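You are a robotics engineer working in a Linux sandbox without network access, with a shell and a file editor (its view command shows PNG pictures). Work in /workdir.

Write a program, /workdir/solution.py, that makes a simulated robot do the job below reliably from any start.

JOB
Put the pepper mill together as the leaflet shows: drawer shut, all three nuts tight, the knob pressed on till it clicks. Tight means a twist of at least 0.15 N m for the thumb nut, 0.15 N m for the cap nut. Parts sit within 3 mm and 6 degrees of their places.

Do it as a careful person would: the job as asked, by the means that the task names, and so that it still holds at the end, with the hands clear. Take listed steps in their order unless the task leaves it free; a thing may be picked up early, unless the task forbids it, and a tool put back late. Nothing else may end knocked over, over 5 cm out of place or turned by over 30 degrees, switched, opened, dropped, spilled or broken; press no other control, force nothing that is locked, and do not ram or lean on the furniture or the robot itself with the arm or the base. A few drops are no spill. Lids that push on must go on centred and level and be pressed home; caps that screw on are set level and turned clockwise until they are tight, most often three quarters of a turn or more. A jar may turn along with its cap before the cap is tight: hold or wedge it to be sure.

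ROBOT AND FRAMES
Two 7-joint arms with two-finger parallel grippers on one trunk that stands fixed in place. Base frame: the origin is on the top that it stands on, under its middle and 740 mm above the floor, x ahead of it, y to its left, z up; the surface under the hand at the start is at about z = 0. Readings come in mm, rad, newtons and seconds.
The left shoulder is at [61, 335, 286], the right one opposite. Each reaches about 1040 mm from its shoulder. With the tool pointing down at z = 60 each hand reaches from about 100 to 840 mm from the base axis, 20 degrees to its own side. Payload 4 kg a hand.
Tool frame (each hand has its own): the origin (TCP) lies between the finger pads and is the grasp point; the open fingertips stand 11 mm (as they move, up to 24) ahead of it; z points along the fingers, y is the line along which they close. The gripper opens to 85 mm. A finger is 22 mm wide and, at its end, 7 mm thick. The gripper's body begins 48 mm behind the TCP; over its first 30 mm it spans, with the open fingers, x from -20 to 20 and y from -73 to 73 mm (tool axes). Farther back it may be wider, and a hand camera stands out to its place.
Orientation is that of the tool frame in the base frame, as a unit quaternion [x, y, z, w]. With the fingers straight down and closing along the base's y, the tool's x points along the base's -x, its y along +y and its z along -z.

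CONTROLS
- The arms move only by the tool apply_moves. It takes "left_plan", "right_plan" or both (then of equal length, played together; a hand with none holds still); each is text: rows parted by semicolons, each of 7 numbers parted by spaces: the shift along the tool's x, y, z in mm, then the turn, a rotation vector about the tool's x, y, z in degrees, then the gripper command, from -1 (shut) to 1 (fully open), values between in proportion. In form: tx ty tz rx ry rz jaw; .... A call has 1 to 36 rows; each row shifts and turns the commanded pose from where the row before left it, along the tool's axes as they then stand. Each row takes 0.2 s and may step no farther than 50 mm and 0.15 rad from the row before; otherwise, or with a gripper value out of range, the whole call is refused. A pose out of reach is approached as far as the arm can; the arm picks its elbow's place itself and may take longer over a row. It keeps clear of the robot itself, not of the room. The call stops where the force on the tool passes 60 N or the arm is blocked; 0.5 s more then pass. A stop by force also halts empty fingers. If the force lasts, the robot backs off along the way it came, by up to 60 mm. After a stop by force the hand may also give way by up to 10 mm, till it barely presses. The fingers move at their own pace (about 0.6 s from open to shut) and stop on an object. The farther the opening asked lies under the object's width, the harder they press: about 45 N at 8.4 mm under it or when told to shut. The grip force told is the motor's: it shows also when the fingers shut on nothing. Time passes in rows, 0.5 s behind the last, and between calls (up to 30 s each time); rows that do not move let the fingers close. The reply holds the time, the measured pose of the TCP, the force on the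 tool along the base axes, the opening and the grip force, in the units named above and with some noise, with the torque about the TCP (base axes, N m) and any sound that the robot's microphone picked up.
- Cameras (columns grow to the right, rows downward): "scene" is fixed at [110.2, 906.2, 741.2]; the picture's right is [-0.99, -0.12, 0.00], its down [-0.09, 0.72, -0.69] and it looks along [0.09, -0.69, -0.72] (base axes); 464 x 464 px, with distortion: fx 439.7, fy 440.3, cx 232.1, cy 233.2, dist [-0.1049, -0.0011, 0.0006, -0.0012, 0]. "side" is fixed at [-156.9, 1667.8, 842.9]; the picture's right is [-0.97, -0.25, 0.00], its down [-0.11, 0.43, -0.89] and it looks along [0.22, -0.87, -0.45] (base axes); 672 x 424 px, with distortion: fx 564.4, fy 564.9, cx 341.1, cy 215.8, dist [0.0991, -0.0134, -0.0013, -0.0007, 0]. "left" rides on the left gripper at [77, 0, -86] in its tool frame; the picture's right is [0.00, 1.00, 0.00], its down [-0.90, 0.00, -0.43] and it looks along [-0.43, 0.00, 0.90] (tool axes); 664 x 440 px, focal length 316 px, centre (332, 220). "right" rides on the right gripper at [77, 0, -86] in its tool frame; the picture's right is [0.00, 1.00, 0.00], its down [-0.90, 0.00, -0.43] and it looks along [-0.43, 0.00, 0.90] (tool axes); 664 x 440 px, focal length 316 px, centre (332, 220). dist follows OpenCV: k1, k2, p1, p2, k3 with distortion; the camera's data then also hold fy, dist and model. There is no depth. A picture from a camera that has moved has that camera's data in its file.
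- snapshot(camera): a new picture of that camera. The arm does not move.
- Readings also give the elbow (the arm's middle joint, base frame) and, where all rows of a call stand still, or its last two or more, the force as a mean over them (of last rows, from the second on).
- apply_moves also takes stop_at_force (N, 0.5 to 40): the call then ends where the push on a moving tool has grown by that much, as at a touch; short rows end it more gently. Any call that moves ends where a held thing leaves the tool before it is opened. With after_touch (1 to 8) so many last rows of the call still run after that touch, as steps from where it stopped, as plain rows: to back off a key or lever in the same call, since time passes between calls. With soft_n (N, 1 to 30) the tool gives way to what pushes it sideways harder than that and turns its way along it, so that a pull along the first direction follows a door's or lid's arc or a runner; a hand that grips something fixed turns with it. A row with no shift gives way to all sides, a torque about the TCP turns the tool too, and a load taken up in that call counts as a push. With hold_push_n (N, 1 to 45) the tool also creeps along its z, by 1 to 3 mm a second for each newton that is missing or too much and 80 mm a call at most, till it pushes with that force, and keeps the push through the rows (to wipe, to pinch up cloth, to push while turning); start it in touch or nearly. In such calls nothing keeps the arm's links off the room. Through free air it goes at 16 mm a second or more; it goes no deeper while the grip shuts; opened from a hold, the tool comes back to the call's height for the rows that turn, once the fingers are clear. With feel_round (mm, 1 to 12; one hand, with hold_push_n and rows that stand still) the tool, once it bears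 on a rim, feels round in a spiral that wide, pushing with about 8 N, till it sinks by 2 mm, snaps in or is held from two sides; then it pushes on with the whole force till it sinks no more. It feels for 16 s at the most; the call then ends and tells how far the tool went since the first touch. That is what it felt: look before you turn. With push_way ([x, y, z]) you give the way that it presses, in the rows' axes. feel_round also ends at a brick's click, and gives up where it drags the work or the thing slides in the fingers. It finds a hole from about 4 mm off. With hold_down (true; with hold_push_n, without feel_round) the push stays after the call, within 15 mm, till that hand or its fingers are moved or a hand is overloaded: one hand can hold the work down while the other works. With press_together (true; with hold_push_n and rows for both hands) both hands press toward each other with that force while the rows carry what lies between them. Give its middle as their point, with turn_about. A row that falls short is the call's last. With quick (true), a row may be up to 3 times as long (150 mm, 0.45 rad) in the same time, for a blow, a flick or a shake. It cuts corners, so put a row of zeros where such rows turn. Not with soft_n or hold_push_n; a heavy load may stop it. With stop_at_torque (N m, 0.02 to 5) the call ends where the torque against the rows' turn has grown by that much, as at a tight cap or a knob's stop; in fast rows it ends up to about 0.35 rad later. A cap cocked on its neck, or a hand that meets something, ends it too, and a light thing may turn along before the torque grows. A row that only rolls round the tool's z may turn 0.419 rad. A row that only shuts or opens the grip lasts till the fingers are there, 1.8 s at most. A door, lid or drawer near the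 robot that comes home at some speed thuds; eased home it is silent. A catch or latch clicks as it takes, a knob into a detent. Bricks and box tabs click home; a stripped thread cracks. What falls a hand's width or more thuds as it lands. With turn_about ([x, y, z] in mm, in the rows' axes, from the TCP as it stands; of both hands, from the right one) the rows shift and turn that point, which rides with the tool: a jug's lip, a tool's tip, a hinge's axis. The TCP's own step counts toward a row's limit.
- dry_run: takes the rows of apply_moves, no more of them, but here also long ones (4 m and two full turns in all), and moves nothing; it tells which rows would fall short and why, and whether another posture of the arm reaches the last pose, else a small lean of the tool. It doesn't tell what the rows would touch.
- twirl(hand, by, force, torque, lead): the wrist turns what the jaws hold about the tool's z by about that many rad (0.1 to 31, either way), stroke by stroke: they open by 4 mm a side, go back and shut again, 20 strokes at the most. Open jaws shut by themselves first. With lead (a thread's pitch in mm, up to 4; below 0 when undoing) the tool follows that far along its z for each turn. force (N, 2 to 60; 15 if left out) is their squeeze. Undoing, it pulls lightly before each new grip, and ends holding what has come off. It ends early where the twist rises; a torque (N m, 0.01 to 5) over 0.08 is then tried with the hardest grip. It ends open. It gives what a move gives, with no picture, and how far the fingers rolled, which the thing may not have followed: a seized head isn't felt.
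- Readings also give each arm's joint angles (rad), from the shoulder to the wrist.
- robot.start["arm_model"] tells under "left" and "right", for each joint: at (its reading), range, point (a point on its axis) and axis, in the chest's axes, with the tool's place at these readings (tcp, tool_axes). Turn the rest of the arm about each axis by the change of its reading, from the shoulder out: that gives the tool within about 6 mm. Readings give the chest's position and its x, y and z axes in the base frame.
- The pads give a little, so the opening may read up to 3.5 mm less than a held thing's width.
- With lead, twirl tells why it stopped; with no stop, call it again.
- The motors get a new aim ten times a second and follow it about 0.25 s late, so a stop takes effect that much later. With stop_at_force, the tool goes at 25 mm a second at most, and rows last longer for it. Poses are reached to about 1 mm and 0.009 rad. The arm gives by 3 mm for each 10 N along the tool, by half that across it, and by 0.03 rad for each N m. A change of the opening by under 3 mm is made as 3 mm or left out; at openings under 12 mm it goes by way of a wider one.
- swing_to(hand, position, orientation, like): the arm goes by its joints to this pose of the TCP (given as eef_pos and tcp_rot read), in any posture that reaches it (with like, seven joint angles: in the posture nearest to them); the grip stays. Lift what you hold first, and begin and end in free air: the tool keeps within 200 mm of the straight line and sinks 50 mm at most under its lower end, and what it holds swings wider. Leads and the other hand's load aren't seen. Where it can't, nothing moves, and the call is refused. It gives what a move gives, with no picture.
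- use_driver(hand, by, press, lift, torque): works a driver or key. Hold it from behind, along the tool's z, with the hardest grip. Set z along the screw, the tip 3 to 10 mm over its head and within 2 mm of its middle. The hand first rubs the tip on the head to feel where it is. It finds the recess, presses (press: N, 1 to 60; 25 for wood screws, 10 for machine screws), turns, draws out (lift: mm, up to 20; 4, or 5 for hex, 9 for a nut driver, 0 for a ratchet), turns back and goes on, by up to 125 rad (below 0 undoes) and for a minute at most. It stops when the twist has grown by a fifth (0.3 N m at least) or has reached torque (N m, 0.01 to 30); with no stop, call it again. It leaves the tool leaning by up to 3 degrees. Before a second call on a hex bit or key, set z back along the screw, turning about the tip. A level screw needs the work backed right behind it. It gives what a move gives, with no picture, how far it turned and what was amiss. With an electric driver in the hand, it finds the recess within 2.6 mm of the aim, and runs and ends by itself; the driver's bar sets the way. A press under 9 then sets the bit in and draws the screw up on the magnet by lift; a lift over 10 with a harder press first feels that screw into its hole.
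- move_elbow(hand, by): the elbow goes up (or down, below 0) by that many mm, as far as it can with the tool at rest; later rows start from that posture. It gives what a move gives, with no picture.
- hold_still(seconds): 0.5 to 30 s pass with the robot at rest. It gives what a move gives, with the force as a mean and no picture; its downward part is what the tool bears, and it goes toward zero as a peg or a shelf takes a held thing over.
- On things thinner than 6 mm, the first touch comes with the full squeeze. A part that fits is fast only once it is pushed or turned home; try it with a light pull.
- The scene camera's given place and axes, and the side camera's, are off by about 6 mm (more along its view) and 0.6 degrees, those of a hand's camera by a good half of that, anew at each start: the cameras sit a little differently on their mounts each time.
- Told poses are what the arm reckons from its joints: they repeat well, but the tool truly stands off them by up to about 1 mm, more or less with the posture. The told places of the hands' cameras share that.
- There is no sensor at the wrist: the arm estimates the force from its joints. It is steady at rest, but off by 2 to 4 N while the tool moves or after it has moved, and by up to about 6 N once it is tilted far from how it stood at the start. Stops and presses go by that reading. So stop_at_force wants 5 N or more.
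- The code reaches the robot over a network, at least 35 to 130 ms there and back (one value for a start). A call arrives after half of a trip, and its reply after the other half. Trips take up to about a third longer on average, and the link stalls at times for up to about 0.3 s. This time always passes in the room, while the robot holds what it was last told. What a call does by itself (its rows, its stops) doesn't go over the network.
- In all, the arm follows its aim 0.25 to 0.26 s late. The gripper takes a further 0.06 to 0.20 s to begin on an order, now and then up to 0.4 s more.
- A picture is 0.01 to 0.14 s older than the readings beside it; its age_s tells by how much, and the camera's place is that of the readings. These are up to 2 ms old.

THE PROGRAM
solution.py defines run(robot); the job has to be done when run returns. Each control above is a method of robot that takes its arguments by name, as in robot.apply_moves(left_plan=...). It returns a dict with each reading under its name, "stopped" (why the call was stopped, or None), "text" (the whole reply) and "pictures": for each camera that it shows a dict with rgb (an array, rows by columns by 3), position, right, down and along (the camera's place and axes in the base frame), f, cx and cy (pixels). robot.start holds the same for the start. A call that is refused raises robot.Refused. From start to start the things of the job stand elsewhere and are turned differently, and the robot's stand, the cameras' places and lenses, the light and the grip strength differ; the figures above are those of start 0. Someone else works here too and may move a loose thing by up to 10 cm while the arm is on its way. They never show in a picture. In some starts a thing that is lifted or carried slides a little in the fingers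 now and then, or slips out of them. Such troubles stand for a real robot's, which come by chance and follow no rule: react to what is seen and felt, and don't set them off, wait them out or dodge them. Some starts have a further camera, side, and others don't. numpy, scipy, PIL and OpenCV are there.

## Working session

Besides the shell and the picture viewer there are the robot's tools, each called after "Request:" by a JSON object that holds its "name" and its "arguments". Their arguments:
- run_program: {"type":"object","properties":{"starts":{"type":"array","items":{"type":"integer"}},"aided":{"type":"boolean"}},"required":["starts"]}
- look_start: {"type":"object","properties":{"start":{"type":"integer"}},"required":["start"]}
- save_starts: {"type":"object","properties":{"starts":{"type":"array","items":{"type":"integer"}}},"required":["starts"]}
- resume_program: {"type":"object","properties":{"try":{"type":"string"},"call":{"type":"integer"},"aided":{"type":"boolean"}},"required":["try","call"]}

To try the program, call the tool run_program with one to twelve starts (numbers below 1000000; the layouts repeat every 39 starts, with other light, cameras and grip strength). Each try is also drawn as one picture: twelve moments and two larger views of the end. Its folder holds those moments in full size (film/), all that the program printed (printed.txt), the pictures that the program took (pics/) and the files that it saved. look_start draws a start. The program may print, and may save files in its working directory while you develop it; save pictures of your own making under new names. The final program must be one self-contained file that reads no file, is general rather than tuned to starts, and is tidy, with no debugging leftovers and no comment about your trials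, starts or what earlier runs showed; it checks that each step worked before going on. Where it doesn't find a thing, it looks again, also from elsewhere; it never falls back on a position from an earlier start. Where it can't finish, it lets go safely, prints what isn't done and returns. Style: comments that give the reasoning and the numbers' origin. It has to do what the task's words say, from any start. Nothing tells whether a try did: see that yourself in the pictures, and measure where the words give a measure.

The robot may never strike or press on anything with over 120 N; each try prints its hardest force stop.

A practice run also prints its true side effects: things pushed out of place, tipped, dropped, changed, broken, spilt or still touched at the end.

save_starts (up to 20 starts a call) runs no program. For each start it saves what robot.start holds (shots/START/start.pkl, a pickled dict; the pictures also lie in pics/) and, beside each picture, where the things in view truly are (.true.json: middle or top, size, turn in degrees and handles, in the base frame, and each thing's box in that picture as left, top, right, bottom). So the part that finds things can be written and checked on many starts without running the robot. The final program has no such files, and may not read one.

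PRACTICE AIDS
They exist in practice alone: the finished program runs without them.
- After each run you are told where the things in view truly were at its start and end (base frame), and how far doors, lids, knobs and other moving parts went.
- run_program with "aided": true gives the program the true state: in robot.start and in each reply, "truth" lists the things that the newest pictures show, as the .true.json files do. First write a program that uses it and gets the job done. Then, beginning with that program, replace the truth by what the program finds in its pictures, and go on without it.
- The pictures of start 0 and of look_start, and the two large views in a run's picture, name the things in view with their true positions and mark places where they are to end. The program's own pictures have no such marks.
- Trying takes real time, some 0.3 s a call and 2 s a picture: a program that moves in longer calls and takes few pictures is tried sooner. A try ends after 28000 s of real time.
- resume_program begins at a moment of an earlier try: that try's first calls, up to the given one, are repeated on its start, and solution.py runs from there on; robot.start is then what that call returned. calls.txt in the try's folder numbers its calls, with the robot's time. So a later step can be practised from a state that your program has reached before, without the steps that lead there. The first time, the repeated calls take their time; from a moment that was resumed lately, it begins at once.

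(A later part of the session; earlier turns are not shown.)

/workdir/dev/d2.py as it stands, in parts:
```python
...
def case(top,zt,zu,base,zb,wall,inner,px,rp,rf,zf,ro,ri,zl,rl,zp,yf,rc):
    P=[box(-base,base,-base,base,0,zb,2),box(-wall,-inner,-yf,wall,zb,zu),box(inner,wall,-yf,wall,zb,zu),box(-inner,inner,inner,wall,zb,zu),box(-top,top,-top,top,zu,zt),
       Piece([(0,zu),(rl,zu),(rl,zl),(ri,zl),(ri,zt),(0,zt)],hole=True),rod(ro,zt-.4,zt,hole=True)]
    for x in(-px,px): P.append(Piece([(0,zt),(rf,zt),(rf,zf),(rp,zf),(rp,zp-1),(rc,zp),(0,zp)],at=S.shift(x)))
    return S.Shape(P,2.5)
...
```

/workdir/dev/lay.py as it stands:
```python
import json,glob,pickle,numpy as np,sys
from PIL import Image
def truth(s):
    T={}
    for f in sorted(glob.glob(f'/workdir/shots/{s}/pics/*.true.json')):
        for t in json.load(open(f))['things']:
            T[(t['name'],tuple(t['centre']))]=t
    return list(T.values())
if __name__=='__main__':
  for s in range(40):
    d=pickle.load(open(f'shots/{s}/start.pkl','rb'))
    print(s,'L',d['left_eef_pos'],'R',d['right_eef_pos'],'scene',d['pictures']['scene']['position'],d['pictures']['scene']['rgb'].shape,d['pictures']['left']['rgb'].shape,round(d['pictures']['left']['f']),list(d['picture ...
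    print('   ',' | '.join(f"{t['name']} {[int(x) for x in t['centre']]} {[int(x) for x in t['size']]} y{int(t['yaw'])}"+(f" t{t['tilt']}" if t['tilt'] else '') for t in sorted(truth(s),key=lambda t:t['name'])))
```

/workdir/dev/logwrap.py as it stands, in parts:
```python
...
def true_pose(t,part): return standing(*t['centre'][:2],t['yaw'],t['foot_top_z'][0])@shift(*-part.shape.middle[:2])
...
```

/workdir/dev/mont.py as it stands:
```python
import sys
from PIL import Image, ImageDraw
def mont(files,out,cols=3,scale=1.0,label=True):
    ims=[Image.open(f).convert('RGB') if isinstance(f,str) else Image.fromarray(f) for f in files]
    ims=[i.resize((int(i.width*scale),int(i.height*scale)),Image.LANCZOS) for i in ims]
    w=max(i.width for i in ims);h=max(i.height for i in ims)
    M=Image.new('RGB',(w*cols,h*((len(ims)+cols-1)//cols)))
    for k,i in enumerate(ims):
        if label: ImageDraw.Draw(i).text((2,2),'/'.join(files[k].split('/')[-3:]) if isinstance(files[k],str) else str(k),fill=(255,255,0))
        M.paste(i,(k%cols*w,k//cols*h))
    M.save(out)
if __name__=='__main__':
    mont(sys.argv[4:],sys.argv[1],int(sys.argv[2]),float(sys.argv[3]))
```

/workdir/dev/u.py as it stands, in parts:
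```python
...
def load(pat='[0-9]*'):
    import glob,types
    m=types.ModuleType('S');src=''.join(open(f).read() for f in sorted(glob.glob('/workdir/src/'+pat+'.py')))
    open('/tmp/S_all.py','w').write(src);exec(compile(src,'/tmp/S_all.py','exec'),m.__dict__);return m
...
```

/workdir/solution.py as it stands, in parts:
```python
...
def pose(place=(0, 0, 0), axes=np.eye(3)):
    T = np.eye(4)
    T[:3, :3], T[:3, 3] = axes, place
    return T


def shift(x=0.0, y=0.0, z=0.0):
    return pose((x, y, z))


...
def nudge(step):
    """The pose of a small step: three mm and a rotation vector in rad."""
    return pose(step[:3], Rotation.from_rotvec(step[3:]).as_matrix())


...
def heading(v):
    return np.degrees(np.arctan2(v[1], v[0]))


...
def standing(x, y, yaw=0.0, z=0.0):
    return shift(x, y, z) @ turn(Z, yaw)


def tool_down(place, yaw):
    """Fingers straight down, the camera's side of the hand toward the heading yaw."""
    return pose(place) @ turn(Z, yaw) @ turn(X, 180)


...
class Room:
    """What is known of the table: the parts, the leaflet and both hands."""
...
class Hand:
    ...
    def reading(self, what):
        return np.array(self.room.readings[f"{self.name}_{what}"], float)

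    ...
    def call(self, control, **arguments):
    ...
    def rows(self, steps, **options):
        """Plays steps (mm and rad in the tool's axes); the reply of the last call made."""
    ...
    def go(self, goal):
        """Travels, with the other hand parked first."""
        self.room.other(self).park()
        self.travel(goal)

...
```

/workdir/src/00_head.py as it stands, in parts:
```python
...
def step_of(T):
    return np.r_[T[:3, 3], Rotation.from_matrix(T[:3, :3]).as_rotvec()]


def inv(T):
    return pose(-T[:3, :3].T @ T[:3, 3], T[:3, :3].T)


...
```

View /workdir/runs/006_start25/film.png

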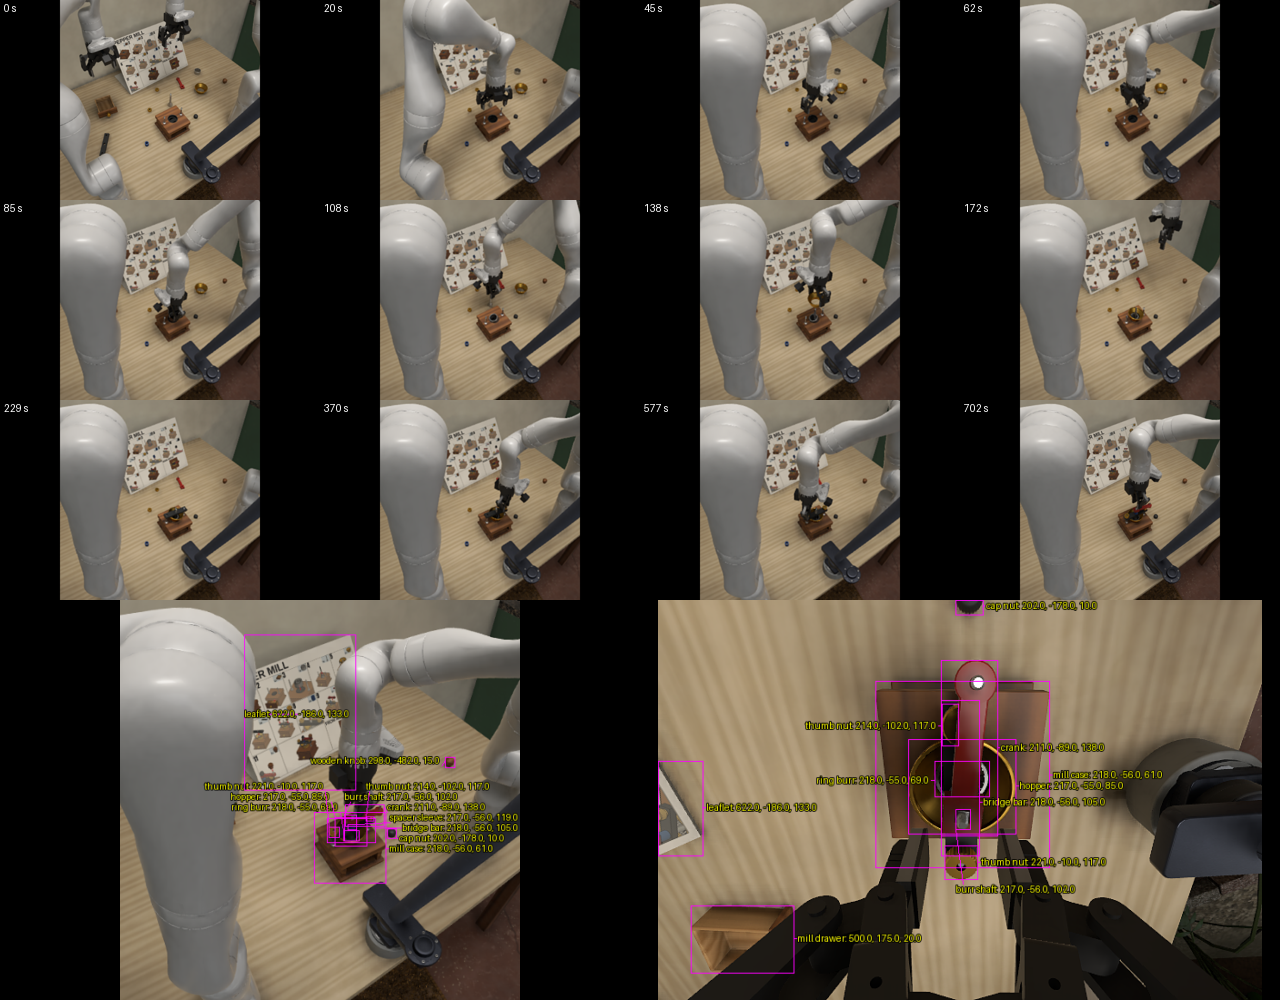

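```bash
cd /workdir && for s in 14 18; do echo "#### $s"; grep "=====\|RESULT\|depth\|twirl\|feel_round\|# held \[\|calib" runs/006_start$s/log.txt | sed 's/q3=.*!!/!!/; s/, 0.0, 0.0,/,/g' | cut -c1-200; done
```

```text
#### 14
   # calib left [-1.22, 0.6, 1.72, 0.05, -0.29, -0.12] [225.06, -91.23, 0.0, 0.07, -0.03, 81.46] [0.85, 0.87, 0.87, 0.9]
   # calib right [0.81, 1.27, 6.24, -0.01, -0.07, -0.0] [225.51, -91.16, 0.0, 0.11, -0.02, 81.65] [0.87, 0.86, 0.86, 0.91]
   # ===== ring burr
   # held [0.31, -0.08, 35.9, 179.78, 0.3, -0.0] 0.52
   # depth [0.79, 0.4, 13.47]
57 109s apply r {'hold_push_n': 8, 'feel_round': 2.5}[225.6, -87.0, 97.1] yaw82.9 tilt0.7 F[-1.5, 7.4, 7.4] Tz0.02 w39.6 !! the right tool went since the first touch: [0.4, 2.5, -8.1]
   # depth [4.57, 0.34, 4.77]
   # depth [4.42, 0.37, 4.67]
   # RESULT ring burr [2.14, -0.64, 57.0, 84.0] 18 [57.0, 93.0] case [225.0, -93.0, 0.0, 80.0]
   # ===== shaft
   # held [1.29, -0.31, 96.65, 179.79, -0.02, -179.87] 0.87
   # depth [0.79, -0.02, 1.9]
   # RESULT shaft [-0.98, -0.17, 56.0, -180.0] 0 [56.0, 147.0] case [225.0, -93.0, 0.0, 80.0]
   # ===== hopper
   # held [0.32, 0.23, 37.01, 179.78, -0.16, -0.0] 0.61
   # depth [-0.59, 0.9, 10.06]
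96 174s apply l {'hold_push_n': 8, 'feel_round': 2.5}[221.7, -85.8, 109.4] yaw-100.5 tilt0.7 F[-0.2, -2.3, -3.4] Tz0.21 w72.0 !! the left tool went since the first touch: [-3.1, 7.5, -5.8] | stopped i
   # depth [6.97, 4.9, 4.06]
   # depth [6.77, 4.87, 4.06]
   # RESULT hopper [3.94, 0.69, 67.0, 165.0] 8 [67.0, 110.0] case [222.0, -91.0, 0.0, 80.0]
   # ===== bridge
   # held [0.28, 0.54, 25.95, 179.92, -0.41, -0.25] 0.54
   # depth [-0.48, -0.34, 32.59]
120 226s apply l {'hold_push_n': 8, 'feel_round': 2.5}[221.9, -92.1, 156.3] yaw-101.2 tilt0.5 F[-0.9, -2.1, 5.9] Tz0.11 w22.0 !! the left tool went since the first touch: [-0.3, 0.5, -0.1]
   # depth [-0.66, -0.15, 32.49]
   # depth [-0.43, -0.15, 32.49]
   # RESULT bridge [0.0, 0.0, 97.0, 179.0] 7 [97.0, 120.0] case [222.0, -91.0, 0.0, 80.0]
   # ===== thumb nut 1
   # held [1.45, 0.0, 28.87, -179.91, 0.12, 0.0] 0.75
   # depth [1.84, 0.45, 7.94]
   # depth [1.89, 0.42, 7.94]
145 314s twirl r {'by': 12.5, 'force': 20, 'torque': 0.2, 'lead': 1.25}[229.9, -46.1, 142.6] yaw-96.3 tilt0.4 F[-0.2, -1.3, 0.2] Tz-0.26 w34.0 !! fingers rolled: 12.497 | strokes: 5
   # depth [-1.01, 0.21, 5.75]
   # RESULT thumb nut 1 [45.71, -0.06, 114.0, 143.0] 0 [114.0, 128.0] case [222.0, -91.0, 0.0, 80.0]
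147 374s twirl r {'by': 31, 'force': 20, 'torque': 0.2, 'lead': 1.25}[229.7, -45.5, 140.3] yaw-146.2 tilt0.6 F[1.6, -1.6, 0.5] Tz-0.18 w34.0 !! fingers rolled: 13.439 | strokes: 5
   # depth [-0.06, 1.92, 3.45]
   # RESULT thumb nut 1 [46.69, 0.11, 112.0, 99.0] 0 [112.0, 126.0] case [222.0, -91.0, 0.0, 80.0]
149 446s twirl r {'by': 31, 'force': 20, 'torque': 0.2, 'lead': 1.25}[230.4, -44.9, 137.6] yaw-146.6 tilt0.9 F[0.9, -1.2, 2.6] Tz-0.04 w32.8 !! fingers rolled: 15.708 | strokes: 6
   # depth [0.75, 1.58, 0.76]
   # RESULT thumb nut 1 [45.71, -0.06, 109.0, -61.0] 0 [109.0, 123.0] case [223.0, -90.0, 0.0, 80.0]
   # RESULT thumb nut 1 [45.71, -0.06, 109.0, -61.0] 0 [109.0, 123.0] case [223.0, -90.0, 0.0, 80.0]
   # ===== thumb nut 2
   # held [-0.02, -0.04, 28.68, -179.95, 0.1, -0.0] 0.88
   # depth [-1.2, 0.55, 7.99]
   # depth [-1.2, 0.55, 7.99]
177 532s twirl l {'by': 12.5, 'force': 20, 'torque': 0.2, 'lead': 1.25}[214.7, -136.1, 143.5] yaw83.4 tilt0.1 F[-0.4, -0.9, -0.1] Tz0.25 w34.0 !! fingers rolled: 12.497 | strokes: 5
   # depth [-0.66, -0.06, 6.89]
   # RESULT thumb nut 2 [-46.69, -0.11, 114.0, 96.0] 0 [114.0, 128.0] case [223.0, -90.0, 0.0, 80.0]
179 599s twirl l {'by': 31, 'force': 20, 'torque': 0.2, 'lead': 1.25}[214.7, -136.4, 142.6] yaw139.8 tilt0.5 F[-0.1, -1.8, -0.2] Tz-0.05 w34.0 !! fingers rolled: 8.255 | strokes: 7 | stopped: it turns
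   # depth [-1.24, -0.15, 5.99]
   # RESULT thumb nut 2 [-45.53, -0.92, 113.0, -83.0] 0 [113.0, 127.0] case [222.0, -91.0, 0.0, 80.0]
181 624s twirl l {'by': 31, 'force': 20, 'torque': 0.2, 'lead': 1.25}[214.5, -135.6, 142.6] yaw-117.5 tilt0.4 F[0.5, -2.0, -0.2] Tz0.16 w32.8 !! fingers rolled: 1.274 | strokes: 3 | stopped: the twist
   # depth [-0.37, 0.19, 5.99]
   # RESULT thumb nut 2 [-46.69, -0.11, 112.0, -117.0] 0 [112.0, 126.0] case [222.0, -91.0, 0.0, 80.0]
   # RESULT thumb nut 2 [-46.69, -0.11, 112.0, -117.0] 0 [112.0, 126.0] case [222.0, -91.0, 0.0, 80.0]
   # ===== spacer
   # held [-0.03, -0.08, 29.02, -179.99, -0.06, 0.0] 0.85
   # depth [-0.3, 0.16, 3.19]
203 667s apply l {'hold_push_n': 8, 'feel_round': 2.5}[221.1, -91.0, 139.6] yaw-98.9 tilt0.7 F[3.2, 0.4, 7.5] Tz0.08 w17.6 !! the left tool went since the first touch: [-1.0, 0.9, -0.4]
   # depth [0.18, 1.25, 2.69]
   # depth [-0.08, 1.61, 2.69]
   # RESULT spacer [0.0, 0.0, 111.0, -102.0] 2 [111.0, 129.0] case [222.0, -91.0, 0.0, 80.0]
   # ===== crank
   # held [-0.32, 0.14, 25.97, 179.69, -0.32, 179.78] 0.86
   # depth [0.37, 0.19, 12.29]
228 720s apply r {'hold_push_n': 8, 'feel_round': 2.5}[223.7, -93.4, 162.7] yaw-99.3 tilt0.7 F[-3.5, 3.6, 6.5] Tz-0.07 w22.0 !! the right tool went since the first touch: [0.6, -1.7, -0.5]
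   # depth [-0.66, -0.95, 11.79]
   # depth [-0.86, -0.94, 12.1]
   # RESULT crank [2.39, 1.95, 117.0, 4.0] 17 [117.0, 166.0] case [223.0, -91.0, 0.0, 80.0]
#### 18
   # calib left [3.33, 0.79, -1.54, 0.44, 0.32, 0.07] [330.59, 198.37, -0.0, -0.16, 0.01, -94.01] [0.94, 0.92, 0.95, 0.93]
   # calib right [1.47, 0.9, -2.39, -0.08, -0.33, -0.05] [330.59, 196.59, -0.0, -0.17, -0.08, -93.55] [0.92, 0.93, 0.93, 0.95]
   # ===== ring burr
   # held [1.2, -0.17, 36.83, 179.68, 0.44, 0.0] 0.71
   # depth [-0.73, 0.23, 1.21]
   # RESULT ring burr [0.0, 0.0, 58.0, 151.0] 0 [58.0, 80.0] case [331.0, 196.0, 0.0, -94.0]
   # ===== shaft
   # held [0.86, -0.71, 96.5, 179.8, 0.3, 179.99] 0.89
   # depth [-0.05, 0.48, 1.53]
   # RESULT shaft [0.0, 0.0, 56.0, 1.0] 0 [56.0, 147.0] case [331.0, 196.0, 0.0, -94.0]
   # ===== hopper
   # held [0.32, -0.5, 37.66, 179.93, 1.38, 0.0] 0.47
   # depth [-0.62, 0.12, 2.08]
   # RESULT hopper [-1.0, -0.07, 70.0, -89.0] 0 [70.0, 100.0] case [331.0, 196.0, 0.0, -94.0]
   # ===== bridge
   # held [0.11, -0.15, 26.2, 179.9, -1.2, -179.71] 0.95
   # depth [1.16, -0.12, 9.97]
115 181s apply l {'hold_push_n': 8, 'feel_round': 2.5}[330.2, 197.1, 125.6] yaw-93.9 tilt1.2 F[0.4, -1.7, 0.3] Tz0.00 w21.9 !! the left tool went since the first touch: [-0.1, 1.6, -8.0] | stopped in 
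   # depth [-0.89, 0.05, 1.38]
   # depth [-0.89, 0.05, 1.38]
   # RESULT bridge [-1.0, -0.07, 100.0, 180.0] 0 [100.0, 110.0] case [331.0, 196.0, 0.0, -94.0]
   # ===== thumb nut 1
   # held [1.21, -0.28, 28.38, -180.0, 0.23, 0.0] 0.89
   # depth [-1.51, 0.72, 7.63]
   # depth [-1.51, 0.72, 7.63]
143 267s twirl r {'by': 12.5, 'force': 20, 'torque': 0.2, 'lead': 1.25}[328.4, 150.0, 142.3] yaw-89.4 tilt0.5 F[-1.2, -0.8, 0.8] Tz0.00 w32.4 !! fingers rolled: 12.497 | strokes: 5
   # depth [0.98, 1.21, 5.53]
   # RESULT thumb nut 1 [45.1, 0.15, 114.0, -144.0] 0 [114.0, 128.0] case [331.0, 195.0, 0.0, -94.0]
145 337s twirl r {'by': 31, 'force': 20, 'torque': 0.2, 'lead': 1.25}[328.5, 149.2, 139.6] yaw-129.8 tilt0.5 F[0.0, -0.9, 0.6] Tz0.10 w32.4 !! fingers rolled: 16.406 | strokes: 6
   # depth [1.5, 0.64, 2.83]
   # RESULT thumb nut 1 [46.09, -0.59, 111.0, -5.0] 0 [111.0, 125.0] case [331.0, 195.0, 0.0, -93.0]
147 402s twirl r {'by': 31, 'force': 20, 'torque': 0.2, 'lead': 1.25}[327.7, 148.7, 137.4] yaw-48.2 tilt1.0 F[0.2, -1.6, 0.1] Tz0.11 w32.4 !! fingers rolled: 11.903 | strokes: 6 | stopped: the twist a
   # depth [1.25, 1.48, 0.63]
   # RESULT thumb nut 1 [46.09, -0.59, 109.0, 17.0] 0 [109.0, 123.0] case [331.0, 195.0, 0.0, -93.0]
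   # RESULT thumb nut 1 [46.09, -0.59, 109.0, 17.0] 0 [109.0, 123.0] case [331.0, 195.0, 0.0, -93.0]
   # ===== thumb nut 2
   # held [1.1, -0.26, 28.03, 179.85, 0.19, -0.0] 0.88
   # depth [-0.96, 0.02, 11.23]
   # depth [-0.65, 0.12, 11.43]
172 475s twirl r {'by': 12.5, 'force': 20, 'torque': 0.2, 'lead': 1.25}[334.1, 241.1, 141.4] yaw-89.4 tilt0.5 F[-0.9, -2.0, 1.4] Tz-0.06 w32.4 !! fingers rolled: 12.497 | strokes: 5
   # depth [-0.22, 1.46, 5.23]
   # RESULT thumb nut 2 [-46.1, -0.22, 114.0, 109.0] 0 [114.0, 128.0] case [331.0, 195.0, 0.0, -94.0]
174 543s twirl r {'by': 31, 'force': 20, 'torque': 0.2, 'lead': 1.25}[334.1, 241.3, 140.0] yaw7.6 tilt1.1 F[-0.1, -0.3, 0.1] Tz0.02 w32.4 !! fingers rolled: 10.873 | strokes: 6
   # depth [-2.14, 1.86, 3.82]
   # RESULT thumb nut 2 [-45.1, 0.64, 112.0, 167.0] 0 [112.0, 126.0] case [331.0, 196.0, 0.0, -93.0]
176 559s twirl r {'by': 31, 'force': 20, 'torque': 0.2, 'lead': 1.25}[334.3, 241.6, 140.1] yaw14.9 tilt1.1 F[-0.5, -1.0, -0.2] Tz-0.01 w32.4 !! fingers rolled: 0.908 | strokes: 2 | stopped: the twist 
   # depth [-2.61, 2.01, 3.93]
   # RESULT thumb nut 2 [-46.09, 0.59, 112.0, 120.0] 0 [112.0, 126.0] case [331.0, 196.0, 0.0, -93.0]
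   # RESULT thumb nut 2 [-46.09, 0.59, 112.0, 120.0] 0 [112.0, 126.0] case [331.0, 196.0, 0.0, -93.0]
   # ===== spacer
   # held [2.2, -0.16, 29.78, 179.73, 0.33, -0.0] 0.94
   # depth [0.11, 0.34, 2.79]
199 611s apply l {'hold_push_n': 8, 'feel_round': 2.5}[330.2, 199.9, 140.5] yaw-92.1 tilt0.2 F[-0.9, -9.7, 8.8] Tz-0.08 w18.1 !! the left tool went since the first touch: [0.1, 1.0, 0.1]
   # depth [-0.61, 0.29, 2.92]
   # depth [0.39, 0.51, 2.91]
   # RESULT spacer [1.0, 0.05, 110.0, -87.0] 2 [110.0, 128.0] case [331.0, 196.0, 0.0, -93.0]
   # ===== crank
   # held [0.96, -0.24, 26.49, -179.97, -0.38, -179.71] 0.91
   # depth [-0.32, 0.47, 12.44]
223 660s apply r {'hold_push_n': 8, 'feel_round': 2.5}[329.5, 194.2, 163.9] yaw88.1 tilt0.7 F[3.3, -0.9, 8.9] Tz0.10 w21.9 !! the right tool went since the first touch: [-1.3, -1.2, -0.2]
   # depth [0.23, -0.75, 12.34]
   # depth [-1.28, -0.75, 12.35]
   # RESULT crank [2.51, 0.89, 118.0, 0.0] 16 [118.0, 165.0] case [331.0, 196.0, 0.0, -93.0]
```

```bash
cd /workdir && ls runs/006_start25; sed -n 48,54p runs/006_start25/calls.txt | cut -c1-400; grep -h "!!" runs/006_start*/log.txt | sed 's/.*!! //' | tr '|' '\n' | sed 's/[0-9.-]\+/N/g' | sort | uniq -c
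```

```text
calls.txt
film
film.png
log.txt
pics
printed.txt
solution.py
v
48 82.2 s snapshot
49 83.3 s apply_moves
50 84.3 s apply_moves
51 85.3 s apply_moves
52 87.0 s apply_moves
53 97.4 s apply_moves
54 98.6 s apply_moves
      2  stopped in row N (left hand): it sank and bears again, or is held from two sides; the commanded pose is now the measured one
      1  stopped in row N (right hand): it sank and bears again, or is held from two sides; the commanded pose is now the measured one
      1  stopped: it turns too hard, or the strokes slip, at about N N m
      4  stopped: the twist at the wrist rose to the torque asked for
     13  strokes: N
      5  strokes: N 
     18 fingers rolled: N 
     13 stopped in row N (left hand): the force on the tool changed by as much as was asked; the commanded pose now lies on the row's line, as far along as the tool got
     22 stopped in row N (right hand): the force on the tool changed by as much as was asked; the commanded pose now lies on the row's line, as far along as the tool got
      4 the left tool went since the first touch: [N, N, N]
      2 the left tool went since the first touch: [N, N, N] 
      4 the right tool went since the first touch: [N, N, N]
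      1 the right tool went since the first touch: [N, N, N] 
```

```bash
cd /workdir && cat > dev/t3.py <<'EOF'
def main(L):
    room=L.room=Room(L)
    nm={'case':'mill case','drawer':'mill drawer','shaft':'burr shaft','bridge':'bridge bar','spacer':'spacer sleeve','knob':'wooden knob'}
    for p in room.parts.values(): p.pose=true_pose([t for t in L.truth if t['name']==nm.get(p.name,p.name.rstrip(' 12'))][p.name.endswith('2')],p)
    t=[t for t in L.truth if t['name']=='leaflet'][0];room.leaflet=standing(*t['centre'][:2],t['yaw']+90)@shift(-96.5)
    rec=[]
    k=int(abs(room.case.pose[1,3]))%3
    hand=room.hands[1]
    P=[(222,-45),(400,100),(380,-335)][k]
    aim=[tool_down((*P,190),heading(np.array(P)-hand.arm.shoulder[:2]))]
    hand.go(aim[0])
    def keep(tag,r): rec.append((tag,r['time_s'],aim[0].copy(),hand.tool,hand.reading('ft_force'),hand.reading('wrist_torque'),hand.joints,hand.reading('elbow')))
    keep('swing',room.readings)
    def mv(tag,steps,**o):
        steps=[np.r_[s,np.zeros(6-len(s))] for s in steps]
        r=hand.rows(steps,**o)
        for s in steps: aim[0]=aim[0]@nudge(s)
        keep(tag+('!' if r['stopped'] else ''),r)
    for i in range(4): keep('still',hand.call('hold_still',seconds=0.5))
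    for i in range(3): mv('zero',[[0,0,0]])
    for i in range(10): mv('dn1',[[0,0,1]])
    for i in range(3): mv('zero5',[[0,0,0]]*5)
    for i in range(10): mv('up1',[[0,0,-1]])
    for i in range(3): mv('dn10f',[[0,0,2]]*5,stop_at_force=6)
    for i in range(3): keep('still',hand.call('hold_still',seconds=0.5))
    mv('up30',[[0,0,-15]]*2)
    for i in range(8): mv('dn2f',[[0,0,.5]]*4,stop_at_force=6)
    for i in range(3): mv('dn5',[[0,0,5]])
    mv('up31',[[0,0,-15.5]]*2)
    for i in range(8): mv('+x',[[.25,0,0]])
    for i in range(8): mv('-x',[[-.25,0,0]])
    for i in range(8): mv('+y',[[0,.25,0]])
    for i in range(8): mv('-y',[[0,-.25,0]])
    for i in range(6): mv('r+',[[0,0,0,0,0,.41]])
    mv('R-',[[0,0,0,0,0,-.41]]*12);mv('zero',[[0,0,0]])
    mv('R+',[[0,0,0,0,0,.41]]*12);mv('zero',[[0,0,0]])
    mv('R-',[[0,0,0,0,0,-.41]]*14);mv('zero',[[0,0,0]])
    mv('R+',[[0,0,0,0,0,.41]]*16,stop_at_torque=0.3);mv('zero',[[0,0,0]])
    mv('R-',[[0,0,0,0,0,-.41]]*8);mv('zero',[[0,0,0]])
    for i in range(8): mv('r+s',[[0,0,0,0,0,.03]]*3)
    pickle.dump(rec,open('rec.pkl','wb'))
EOF
cat src/*.py dev/logwrap.py dev/t3.py > solution.py; cat dev/dims.py dev/u.py; python3 - <<'EOF'
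import pickle,glob
P=pickle.load(open(sorted(glob.glob('/workdir/runs/006_start18/v/*.pkl'))[-1],'rb'))
for t in P['truth']: print(t)
EOF
```

```text
from u import *
from scipy.spatial import cKDTree
def fitdims(S,make,d,free,groups,reaches=(8,5,3,2,2),freedom=(5,5,.01,.01,.01,5),mount=False):
    # groups: list of [T,views]
    for reach in reaches:
        sh=make(**d)
        for g in groups:
            if mount and len(g[1])>2: g[0],sc=S.fit_mount(sh,g[0],g[1],(reach,))
            else: g[0],sc=S.fit(sh,g[0],g[1],g[2] if len(g)>2 else freedom,(reach,))
        shs=[make(**{**d,k:d[k]+.1}) for k in free]
        M=[];W=[];J=[]
        for gi,g in enumerate(groups):
            T=g[0]
            for v in g[1]:
                o=S.Outline(sh,T,v)
                if len(o.points)<5: continue
                m,w,sl,_=o.match(T,reach);cols=[]
                for s2 in shs:
                    f=lambda p,a:np.c_[p,3*np.abs(a)]
                    i=cKDTree(f(s2.samples[:,0],s2.samples[:,1])).query(f(o.points,o.along))[1]
                    dp=s2.samples[i,0]-o.points;dp-=o.along*(dp*o.along).sum(1)[:,None];dp[S.norm(dp)>.3]=0
                    cols.append((dp*sl[:,:3]).sum(1)/.1)
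                P=np.zeros((len(m),6*len(groups)));P[:,6*gi:6*gi+6]=sl
                M.append(m);W.append(w);J.append(np.c_[np.array(cols).T,P])
        M,W,J=map(np.concatenate,(M,W,J));st=np.zeros(J.shape[1])
        fr=[np.array(g[2] if len(g)>2 else freedom) for g in groups]
        stiff=np.concatenate([np.ones(len(free))*1.]+[1/np.r_[f[:3],np.radians(f[3:])]**2 for f in fr])
        for sc_ in(reach,reach/2,reach/4):
            w=W/(1+((M-J@st)/sc_)**2);st=np.linalg.solve(J.T*w@J+np.diag(stiff),J.T@(w*M))
        for k,x in zip(free,st): d[k]+=x
        for gi,g in enumerate(groups): g[0]=g[0]@S.nudge(st[len(free)+6*gi:][:6])
    print({k:round(float(x),2) for k,x in d.items()},np.round(sc,2))
    return make(**d)
import pickle,numpy as np,cv2,sys
sys.path.insert(0,'/workdir/dev')
from mont import mont
from lay import truth
np.set_printoptions(suppress=True,precision=2,linewidth=170)
def start(s): return pickle.load(open(f'/workdir/shots/{s}/start.pkl','rb'))
def proj(P,X):
    v=np.asarray(X,float)-P['position'];z=v@P['along'];x=v@P['right']/z;y=v@P['down']/z
    if 'dist' in P:
        k=P['dist'];r=x*x+y*y;g=1+k[0]*r+k[1]*r*r;x,y=x*g,y*g
    return np.stack([P['cx']+P['f']*x,P['cy']+P.get('fy',P['f'])*y],-1)
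def ray(P,u,v):
    x,y=(u-P['cx'])/P['f'],(v-P['cy'])/P['f']
    if 'dist' in P:
        x0,y0=x,y
        for i in range(5):
            r=x*x+y*y;g=1+P['dist'][0]*r+P['dist'][1]*r*r;x,y=x0/g,y0/g
    d=P['along']+x*P['right']+y*P['down'];return d/np.linalg.norm(d)
def tri(obs):
    A=np.zeros((3,3));b=np.zeros(3)
    for P,u,v in obs:
        d=ray(P,u,v);M=np.eye(3)-np.outer(d,d);A+=M;b+=M@P['position']
    return np.linalg.solve(A,b)
def load(pat='[0-9]*'):
    import glob,types
    m=types.ModuleType('S');src=''.join(open(f).read() for f in sorted(glob.glob('/workdir/src/'+pat+'.py')))
    open('/tmp/S_all.py','w').write(src);exec(compile(src,'/tmp/S_all.py','exec'),m.__dict__);return m
def overlay(S,v,items,z=3,pad=20,size=None,draw=True):
    pts=[v.pixels(S.carry(T,S.Outline(sh,T,v).points)) for sh,T in items];A=np.concatenate(pts+[np.clip(v.pixels(S.carry(items[0][1],items[0][0].middle))[None],10,[650,430])])
    lo=np.maximum(A.min(0)-pad,0).astype(int);hi=np.minimum(A.max(0)+pad,[664,440]).astype(int)
    if size: z=size/(hi-lo).max()
    im=cv2.resize(v.rgb[lo[1]:hi[1],lo[0]:hi[0]],None,fx=z,fy=z,interpolation=cv2.INTER_CUBIC)
    im=(255*(im/255.)**.7).astype(np.uint8)
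    if draw:
      for p in A[:-1]: cv2.circle(im,tuple((((p-lo+.5)*z-.5)*16).astype(int)),12,(0,255,0),-1,cv2.LINE_AA,4)
    return im
{'name': 'mill case', 'centre': [331.0, 196.0, 61.0], 'size': [124.0, 124.0, 121.0], 'yaw': -93.0, 'tilt': 0, 'foot_top_z': [0.0, 121.0]}
{'name': 'mill drawer', 'centre': [304.0, 486.0, 20.0], 'size': [98.0, 124.0, 40.0], 'yaw': -61.0, 'tilt': 0, 'foot_top_z': [0.0, 40.0]}
{'name': 'ring burr', 'centre': [331.0, 196.0, 69.0], 'size': [40.0, 40.0, 22.0], 'yaw': 58.0, 'tilt': 0, 'foot_top_z': [58.0, 80.0]}
{'name': 'burr shaft', 'centre': [331.0, 195.0, 102.0], 'size': [27.0, 27.0, 91.0], 'yaw': -50.0, 'tilt': 1, 'foot_top_z': [56.0, 148.0]}
{'name': 'hopper', 'centre': [331.0, 196.0, 86.0], 'size': [72.0, 72.0, 30.0], 'yaw': 177.0, 'tilt': 2, 'foot_top_z': [70.0, 102.0]}
{'name': 'bridge bar', 'centre': [331.0, 195.0, 106.0], 'size': [114.0, 22.0, 10.0], 'yaw': 86.0, 'tilt': 2, 'foot_top_z': [99.0, 112.0]}
{'name': 'spacer sleeve', 'centre': [331.0, 194.0, 119.0], 'size': [18.0, 18.0, 17.0], 'yaw': 171.0, 'tilt': 2, 'foot_top_z': [110.0, 128.0]}
{'name': 'crank', 'centre': [330.0, 160.0, 141.0], 'size': [89.0, 22.0, 24.0], 'yaw': -93.0, 'tilt': 16, 'foot_top_z': [118.0, 165.0]}
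{'name': 'thumb nut', 'centre': [329.0, 150.0, 116.0], 'size': [22.0, 22.0, 14.0], 'yaw': -75.0, 'tilt': 0, 'foot_top_z': [109.0, 124.0]}
{'name': 'thumb nut', 'centre': [334.0, 242.0, 119.0], 'size': [22.0, 22.0, 14.0], 'yaw': 27.0, 'tilt': 0, 'foot_top_z': [112.0, 126.0]}
{'name': 'cap nut', 'centre': [118.0, 84.0, 10.0], 'size': [22.0, 22.0, 19.0], 'yaw': -169.0, 'tilt': 0, 'foot_top_z': [0.0, 19.0]}
{'name': 'wooden knob', 'centre': [223.0, 144.0, 15.0], 'size': [26.0, 26.0, 30.0], 'yaw': -4.0, 'tilt': 0, 'foot_top_z': [0.0, 30.0]}
{'name': 'leaflet', 'centre': [601.0, 93.0, 133.0], 'size': [420.0, 193.0, 265.0], 'yaw': -88.0, 'tilt': 0, 'foot_top_z': [0.0, 265.0]}
```

Request:
{"name": "run_program", "arguments": {"starts": [25,14,18], "aided": true}}

```text
start 25: the program ran to its end; ended at 131 s after 109 calls; force stops 0; side effects: none; picture: runs/007_start25/film.png
truly, at the start (base frame, mm): mill case middle [222.0, -45.0, 61.0], turned -92.0 degrees; mill drawer middle [500.0, 175.0, 20.0], turned -98.0 degrees; ring burr middle [453.0, -404.0, 11.0], turned -49.0 degrees; burr shaft middle [339.0, -117.0, 46.0], turned -179.0 degrees; hopper middle [326.0, -320.0, 15.0], turned 165.0 degrees; bridge bar middle [315.0, 269.0, 5.0], turned -37.0 degrees; spacer sleeve middle [208.0, 107.0, 9.0], turned 34.0 degrees; crank middle [438.0, -260.0, 12.0], turned -17.0 degrees; thumb nut middle [465.0, -118.0, 7.0], turned -144.0 degrees; thumb nut middle [367.0, -8.0, 7.0], turned -170.0 degrees; cap nut middle [202.0, -178.0, 10.0], turned -101.0 degrees; wooden knob middle [298.0, -482.0, 15.0], turned 123.0 degrees; leaflet middle [622.0, -186.0, 133.0], turned -87.0 degrees
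truly, at the end (base frame, mm): mill case middle [222.0, -45.0, 61.0], turned -92.0 degrees; mill drawer middle [500.0, 175.0, 20.0], turned -98.0 degrees; ring burr middle [453.0, -404.0, 11.0], turned -49.0 degrees; burr shaft middle [339.0, -117.0, 46.0], turned -179.0 degrees; hopper middle [326.0, -320.0, 15.0], turned 165.0 degrees; bridge bar middle [315.0, 269.0, 5.0], turned -37.0 degrees; spacer sleeve middle [208.0, 107.0, 9.0], turned 34.0 degrees; crank middle [438.0, -260.0, 12.0], turned -17.0 degrees; thumb nut middle [465.0, -118.0, 7.0], turned -144.0 degrees; thumb nut middle [367.0, -8.0, 7.0], turned -170.0 degrees; cap nut middle [202.0, -178.0, 10.0], turned -101.0 degrees; wooden knob middle [298.0, -482.0, 15.0], turned 123.0 degrees; leaflet middle [622.0, -186.0, 133.0], turned -87.0 degrees

start 14: the program ran to its end; ended at 136 s after 109 calls; force stops 0; side effects: none; picture: runs/007_start14/film.png
truly, at the start (base frame, mm): mill case middle [225.0, -91.0, 61.0], turned 82.0 degrees; mill drawer middle [202.0, 112.0, 20.0], turned -129.0 degrees; ring burr middle [493.0, -403.0, 11.0], turned 66.0 degrees; burr shaft middle [342.0, -389.0, 46.0], turned -156.0 degrees; hopper middle [195.0, -229.0, 15.0], turned -82.0 degrees; bridge bar middle [493.0, 202.0, 5.0], turned 36.0 degrees; spacer sleeve middle [344.0, 71.0, 9.0], turned 26.0 degrees; crank middle [319.0, -306.0, 12.0], turned 94.0 degrees; thumb nut middle [226.0, 328.0, 7.0], turned -149.0 degrees; thumb nut middle [344.0, 128.0, 7.0], turned -137.0 degrees; cap nut middle [374.0, -102.0, 10.0], turned -104.0 degrees; wooden knob middle [331.0, -38.0, 15.0], turned 128.0 degrees; leaflet middle [560.0, -99.0, 133.0], turned -91.0 degrees
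truly, at the end (base frame, mm): mill case middle [225.0, -91.0, 61.0], turned 82.0 degrees; mill drawer middle [202.0, 112.0, 20.0], turned -129.0 degrees; ring burr middle [493.0, -403.0, 11.0], turned 66.0 degrees; burr shaft middle [342.0, -389.0, 46.0], turned -156.0 degrees; hopper middle [195.0, -229.0, 15.0], turned -82.0 degrees; bridge bar middle [493.0, 202.0, 5.0], turned 36.0 degrees; spacer sleeve middle [344.0, 71.0, 9.0], turned 26.0 degrees; crank middle [319.0, -306.0, 12.0], turned 94.0 degrees; thumb nut middle [226.0, 328.0, 7.0], turned -149.0 degrees; thumb nut middle [344.0, 128.0, 7.0], turned -137.0 degrees; cap nut middle [374.0, -102.0, 10.0], turned -104.0 degrees; wooden knob middle [331.0, -38.0, 15.0], turned 128.0 degrees; leaflet middle [560.0, -99.0, 133.0], turned -91.0 degrees

start 18: the program ran to its end; ended at 132 s after 110 calls; force stops 0; side effects: none; picture: runs/007_start18/film.png
truly, at the start (base frame, mm): mill case middle [332.0, 197.0, 61.0], turned -94.0 degrees; mill drawer middle [304.0, 486.0, 20.0], turned -61.0 degrees; ring burr middle [137.0, 143.0, 11.0], turned 48.0 degrees; burr shaft middle [411.0, -20.0, 46.0], turned -106.0 degrees; hopper middle [307.0, -46.0, 15.0], turned 142.0 degrees; bridge bar middle [543.0, 378.0, 5.0], turned -91.0 degrees; spacer sleeve middle [389.0, 307.0, 9.0], turned -106.0 degrees; crank middle [305.0, -232.0, 12.0], turned 161.0 degrees; thumb nut middle [189.0, 331.0, 7.0], turned 130.0 degrees; thumb nut middle [462.0, 40.0, 7.0], turned -43.0 degrees; cap nut middle [118.0, 84.0, 10.0], turned -169.0 degrees; wooden knob middle [223.0, 144.0, 15.0], turned -4.0 degrees; leaflet middle [601.0, 93.0, 133.0], turned -88.0 degrees
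truly, at the end (base frame, mm): mill case middle [332.0, 197.0, 61.0], turned -94.0 degrees; mill drawer middle [304.0, 486.0, 20.0], turned -61.0 degrees; ring burr middle [137.0, 143.0, 11.0], turned 48.0 degrees; burr shaft middle [411.0, -20.0, 46.0], turned -106.0 degrees; hopper middle [307.0, -46.0, 15.0], turned 142.0 degrees; bridge bar middle [543.0, 378.0, 5.0], turned -91.0 degrees; spacer sleeve middle [389.0, 307.0, 9.0], turned -106.0 degrees; crank middle [305.0, -232.0, 12.0], turned 161.0 degrees; thumb nut middle [189.0, 331.0, 7.0], turned 130.0 degrees; thumb nut middle [462.0, 40.0, 7.0], turned -43.0 degrees; cap nut middle [118.0, 84.0, 10.0], turned -169.0 degrees; wooden knob middle [223.0, 144.0, 15.0], turned -4.0 degrees
```

```bash
cd /workdir/dev && cat > a3.py <<'EOF'
from u import *
S=load()
for s in sys.argv[1:]:
    rec=pickle.load(open(f'../runs/007_start{s}/rec.pkl','rb'));print('##',s,rec[0][2][:3,3],rec[0][6],rec[0][7]);A0=rec[0][2];last=None
    for tag,t,A,T,F,M,q,el in rec:
        e=A0[:3,:3].T@(T[:3,3]-A[:3,3]);r=np.degrees(S.step_of(S.inv(A)@T)[3:])
        if tag[0] in 'rR' or (tag=='zero' and t>40): print('\n',tag,'%.1f'%t,np.round(e,1),np.round(r,1),'Tz',M[2],'q',np.round(q[[0,2,6]],2),np.round(el-rec[0][7]),end='')
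        else: print(('\n'+tag+' ' if tag!=last else '')+'(%.1f %.1f %.1f)'%tuple(e),end='')
        last=tag
EOF
python3 a3.py 25; python3 a3.py 14 | head -30
```

```text
## 25 [222. -45. 190.] [ 1.02  0.2  -0.04  2.05  0.01  0.89 -0.  ] [ 109.2 -261.2  697.9]

swing (0.2 -0.5 -0.1)
still (0.3 -0.3 -0.1)(0.3 -0.3 -0.1)(0.3 -0.3 -0.1)(0.3 -0.3 -0.1)
zero (0.3 -0.3 -0.1)(0.3 -0.3 -0.1)(0.3 -0.3 -0.1)
dn1 (0.3 -0.1 0.4)(0.2 -0.1 0.1)(0.2 -0.3 0.6)(0.1 -0.4 0.6)(0.2 -0.5 -0.5)(0.1 -0.2 -0.6)(0.1 -0.3 -0.4)(-0.1 -0.3 -0.3)(-0.0 -0.1 -0.2)(-0.1 -0.2 -0.3)
zero5 (-0.1 -0.2 -0.4)(-0.1 -0.2 -0.4)(-0.1 -0.2 -0.4)
up1 (-0.0 -0.2 -0.3)(-0.1 -0.3 -0.3)(0.0 -0.4 -0.5)(0.1 -0.3 -0.5)(0.0 -0.1 -0.4)(0.4 0.0 -0.3)(0.1 -0.2 -0.6)(0.0 -0.1 0.4)(0.3 -0.1 0.3)(-0.2 -0.1 0.4)
dn10f (-0.1 -0.2 0.2)(-0.2 -0.1 0.3)(0.3 0.1 -0.2)
still (0.2 -0.0 -0.2)(0.2 -0.0 -0.2)(0.2 -0.0 -0.2)
up30 (-0.0 -0.2 -0.3)
dn2f (0.3 -0.1 0.4)(0.0 -0.1 0.5)(0.1 -0.3 -0.6)(-0.1 -0.3 -0.4)(-0.2 -0.2 -0.3)(-0.1 -0.3 -0.0)(-0.2 -0.3 0.3)(-0.3 -0.2 0.2)
dn5 (0.2 -0.4 0.4)(-0.1 -0.3 0.3)(0.4 -0.5 0.1)
up31 (-0.3 -0.4 -0.7)
+x (-0.5 -0.4 -0.2)(0.2 -0.3 -0.1)(-0.1 -0.3 -0.0)(-0.4 -0.3 -0.1)(-0.6 -0.3 -0.1)(-0.9 -0.3 -0.1)(-0.1 -0.2 -0.0)(-0.5 -0.2 0.1)
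-x (-0.2 -0.2 -0.0)(0.0 -0.2 0.1)(-0.4 -0.4 -0.0)(-0.2 -0.4 -0.0)(0.1 -0.4 -0.0)(0.3 -0.4 -0.0)(0.6 -0.4 -0.0)(-0.2 -0.3 -0.0)
+y (-0.1 -0.6 -0.1)(-0.4 0.2 0.0)(-0.3 -0.1 -0.0)(-0.3 -0.4 -0.0)(-0.3 -0.6 -0.0)(-0.3 -0.9 -0.0)(-0.4 -0.0 -0.0)(-0.5 -0.4 -0.1)
-y (-0.4 -0.2 -0.1)(-0.5 0.1 -0.1)(-0.4 0.3 -0.1)(-0.2 -0.5 0.1)(-0.2 -0.2 0.1)(-0.2 0.1 0.1)(-0.2 0.3 0.1)(-0.2 0.6 0.1)
 r+ 90.7 [-0.3  0.2  0.4] [ 0.3 -0.   0.3] Tz 0.0 q [ 1.26  0.25 -0.33] [-18.  10.   0.]
 r+ 91.9 [-0.  -0.2 -0. ] [0.2 0.  0.1] Tz -0.04 q [ 1.5   0.53 -0.65] [-36.  21.  -1.]
 r+ 92.8 [ 0.1  0.3 -0.1] [ 0.3 -0.   0.1] Tz -0.05 q [ 1.75  0.85 -0.95] [-61.  37.  -5.]
 r+ 93.7 [0.5 0.1 0.3] [ 0.2 -0.1  0.4] Tz -0.01 q [ 1.96  1.16 -1.19] [-95.  66. -16.]
 r+ 94.5 [-0.3  0.3  0.1] [-0.   0.2  0.2] Tz 0.13 q [ 2.1   1.46 -1.35] [-143.  116.  -46.]
 r+ 95.5 [ 0.4 -0.2 -0. ] [0.1 0.1 0.1] Tz -0.12 q [ 2.11  1.7  -1.51] [-186.  183. -104.]
 R- 99.8 [0.1 0.3 0.2] [-0.1 -0.  -0.1] Tz 0.04 q [ 0.1 -1.7  1.4] [ 278.  -48. -148.]
 zero 100.6 [0.  0.2 0.1] [0.1 0.  0. ] Tz 0.04 q [ 0.11 -1.7   1.4 ] [ 277.  -46. -147.]
 R+ 104.8 [ 0.7 -0.5 -0. ] [0.2 0.  0.1] Tz 0.04 q [ 2.12  1.7  -1.5 ] [-186.  182. -104.]
 zero 105.6 [ 0.5 -0.1  0.1] [0.1 0.1 0. ] Tz 0.04 q [ 2.11  1.7  -1.5 ] [-185.  183. -103.]
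 R- 110.5 [0.4 0.1 0.2] [-0.2  0.  -0.3] Tz 0.23 q [ 0.09 -1.64  2.29] [ 260.  -54. -126.]
 zero 111.3 [0.1 0.  0.2] [-0.1  0.1  0.1] Tz 0.23 q [ 0.09 -1.64  2.28] [ 259.  -53. -125.]
 R+ 117.0 [ 0.5  0.3 -0.2] [ 0.3 -0.   0.4] Tz -0.08 q [ 2.11  1.7  -2.33] [-186.  184. -105.]
 zero 117.8 [-0.3  0.2  0.3] [-0.  0. -0.] Tz -0.09 q [ 2.11  1.7  -2.32] [-185.  184. -104.]
 R- 120.8 [0.2 0.3 0.4] [-0.2  0.1 -0.3] Tz 0.07 q [ 0.55 -0.6  -0.2 ] [ 42. -21.  -4.]
 zero 121.6 [0.1 0.2 0.4] [-0.2  0.1 -0. ] Tz 0.09 q [ 0.56 -0.6  -0.2 ] [ 41. -21.  -4.]
 r+s 122.8 [-0.1  0.   0. ] [-0.2  0.1 -0.2] Tz -0.03 q [ 0.57 -0.58 -0.28] [ 39. -20.  -4.]
 r+s 124.0 [-0.3  0.3 -0.8] [-0.2  0.1  0.2] Tz -0.14 q [ 0.58 -0.56 -0.37] [ 37. -19.  -3.]
 r+s 125.2 [-0.3  0.2 -0.3] [-0.3  0.  -0.2] Tz 0.02 q [ 0.6  -0.54 -0.44] [ 36. -18.  -3.]
 r+s 126.4 [-0.5  0.3  0.1] [-0.3  0.   0.1] Tz -0.04 q [ 0.62 -0.52 -0.53] [ 35. -17.  -3.]
 r+s 127.6 [-0.5 -0.6  0.2] [-0.2 -0.1 -0.2] Tz -0.01 q [ 0.63 -0.51 -0.61] [ 34. -16.  -3.]
 r+s 128.8 [-0.5 -0.4  0.3] [-0.2 -0.1  0.1] Tz -0.02 q [ 0.65 -0.49 -0.7 ] [ 32. -15.  -3.]
 r+s 130.0 [ 0.5 -0.3 -0. ] [-0.2 -0.2  0.1] Tz 0.19 q [ 0.66 -0.47 -0.78] [ 31. -14.  -3.]
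 r+s 131.2 [ 0.5 -0.2  0.3] [-0.2 -0.2 -0.1] Tz 0.08 q [ 0.67 -0.45 -0.86] [ 30. -13.  -3.]## 14 [400. 100. 190.] [ 0.89  0.66 -0.02  1.3   0.02  1.19 -0.01] [ 227. -134.  618.]

swing (-0.3 -0.0 -0.3)
still (-0.4 0.0 -0.1)(-0.4 0.0 -0.2)(-0.3 -0.0 -0.2)(-0.4 0.0 -0.2)
zero (-0.3 -0.0 -0.2)(-0.3 -0.0 -0.2)(-0.4 0.0 -0.2)
dn1 (-0.2 0.2 0.1)(-0.4 0.0 0.3)(-0.4 0.1 0.3)(-0.4 0.1 -0.7)(-0.4 0.2 -0.6)(-0.2 0.2 -0.2)(-0.1 -0.0 0.2)(-0.2 0.2 0.1)(-0.3 -0.0 0.2)(-0.4 0.2 0.4)
zero5 (-0.5 0.2 0.4)(-0.5 0.2 0.4)(-0.5 0.2 0.4)
up1 (-0.5 0.2 0.4)(-0.4 0.2 0.1)(-0.2 0.2 0.3)(-0.5 -0.3 0.1)(-0.1 -0.2 -0.0)(-0.1 -0.2 0.2)(-0.2 0.2 0.0)(-0.2 0.0 0.1)(-0.1 -0.1 -0.3)(0.1 0.1 -0.3)
dn10f (0.2 -0.0 0.2)(0.1 0.0 0.1)(-0.1 -0.2 -0.0)
still (0.0 -0.1 -0.4)(0.0 -0.1 -0.3)(0.0 -0.1 -0.3)
up30 (-0.1 -0.0 -0.2)
dn2f (-0.3 -0.2 0.3)(-0.0 -0.4 -0.5)(-0.3 -0.0 -0.2)(0.0 0.0 -0.1)(-0.0 -0.4 0.2)(-0.1 -0.1 0.1)(-0.1 0.1 0.1)(-0.1 -0.0 -0.1)
dn5 (0.3 0.0 0.0)(-0.3 0.1 0.1)(-0.1 0.1 -0.2)
up31 (0.1 0.0 -0.2)
+x (-0.2 0.0 0.3)(-0.6 -0.0 0.2)(-0.8 0.1 0.2)(-0.4 0.0 0.3)(-0.6 0.0 -0.1)(-0.9 0.0 0.0)(-1.1 0.0 0.0)(-0.2 0.2 0.2)
-x (0.1 0.2 0.2)(-0.5 0.1 0.2)(-0.2 0.2 0.0)(-0.0 0.1 0.1)(0.3 0.2 0.0)(0.5 0.2 0.0)(-0.4 -0.0 0.4)(0.0 -0.0 0.2)
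+y (-0.0 -0.3 0.3)(-0.0 -0.5 0.3)(-0.0 -0.8 0.3)(-0.2 0.2 0.3)(-0.1 -0.1 0.3)(-0.1 -0.4 0.3)(-0.1 -0.6 0.3)(-0.1 -0.9 0.3)
-y (-0.1 -0.6 0.3)(-0.1 -0.4 0.3)(-0.1 -0.1 0.3)(-0.1 0.1 0.3)(-0.1 0.4 0.3)(-0.1 -0.5 0.3)(-0.2 -0.2 0.4)(-0.2 0.0 0.3)
 r+ 90.8 [-0.3  0.1  0. ] [ 0.3 -0.1  0.1] Tz -0.09 q [ 1.07  0.31 -0.26] [-36.  30.  -2.]
 r+ 91.6 [-0.1 -0.7  0.3] [-0.1  0.1  0.1] Tz -0.09 q [ 1.24  0.62 -0.52] [-70.  63. -15.]
 r+ 92.5 [ 0.1 -0.5  0.3] [-0.  -0.1  0.2] Tz -0.22 q [ 1.37  0.93 -0.78] [-99.  99. -39.]
 r+ 93.4 [ 0.5  0.1 -0.7] [0.3 0.  0.2] Tz -0.22 q [ 1.47  1.22 -1.05] [-124.  136.  -77.]
 r+ 94.3 [ 0.4 -0.1 -0.5] [0.3 0.1 0.1] Tz 0.02 q [ 1.51  1.45 -1.36] [-135.  166. -119.]
 r+ 95.3 [ 0.1 -0.1 -0.5] [ 0.2 -0.1  0. ] Tz 0.09 q [ 1.52  1.54 -1.73] [-137.  176. -138.]
 R- 99.8 [ 0.5  0.3 -0.2] [-0.1  0.1 -0.3] Tz 0.0 q [ 0.39 -1.16  1.89] [148. -78. -80.]
 zero 100.5 [ 0.5 -0.  -0.1] [-0.1  0.1  0.1] Tz 0.06 q [ 0.39 -1.16  1.89] [148. -77. -79.]
 R+ 105.2 [-0.1  0.3  0.3] [0.2 0.1 0.2] Tz -0.06 q [ 1.48  1.28 -1.84] [-127.  144.  -87.]
 zero 106.0 [-0.1  0.1 -0.2] [0.2 0.  0. ] Tz 0.03 q [ 1.48  1.27 -1.84] [-127.  143.  -86.]
 R- 111.3 [ 0.6 -0.4 -0.7] [-0.1 -0.1 -0.2] Tz -0.19 q [ 0.35 -1.53  2.56] [ 194.  -77. -151.]
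 zero 112.1 [ 0.1 -0.2 -0. ] [-0.1  0.1 -0. ] Tz -0.2 q [ 0.35 -1.52  2.56] [ 194.  -77. -151.]
```

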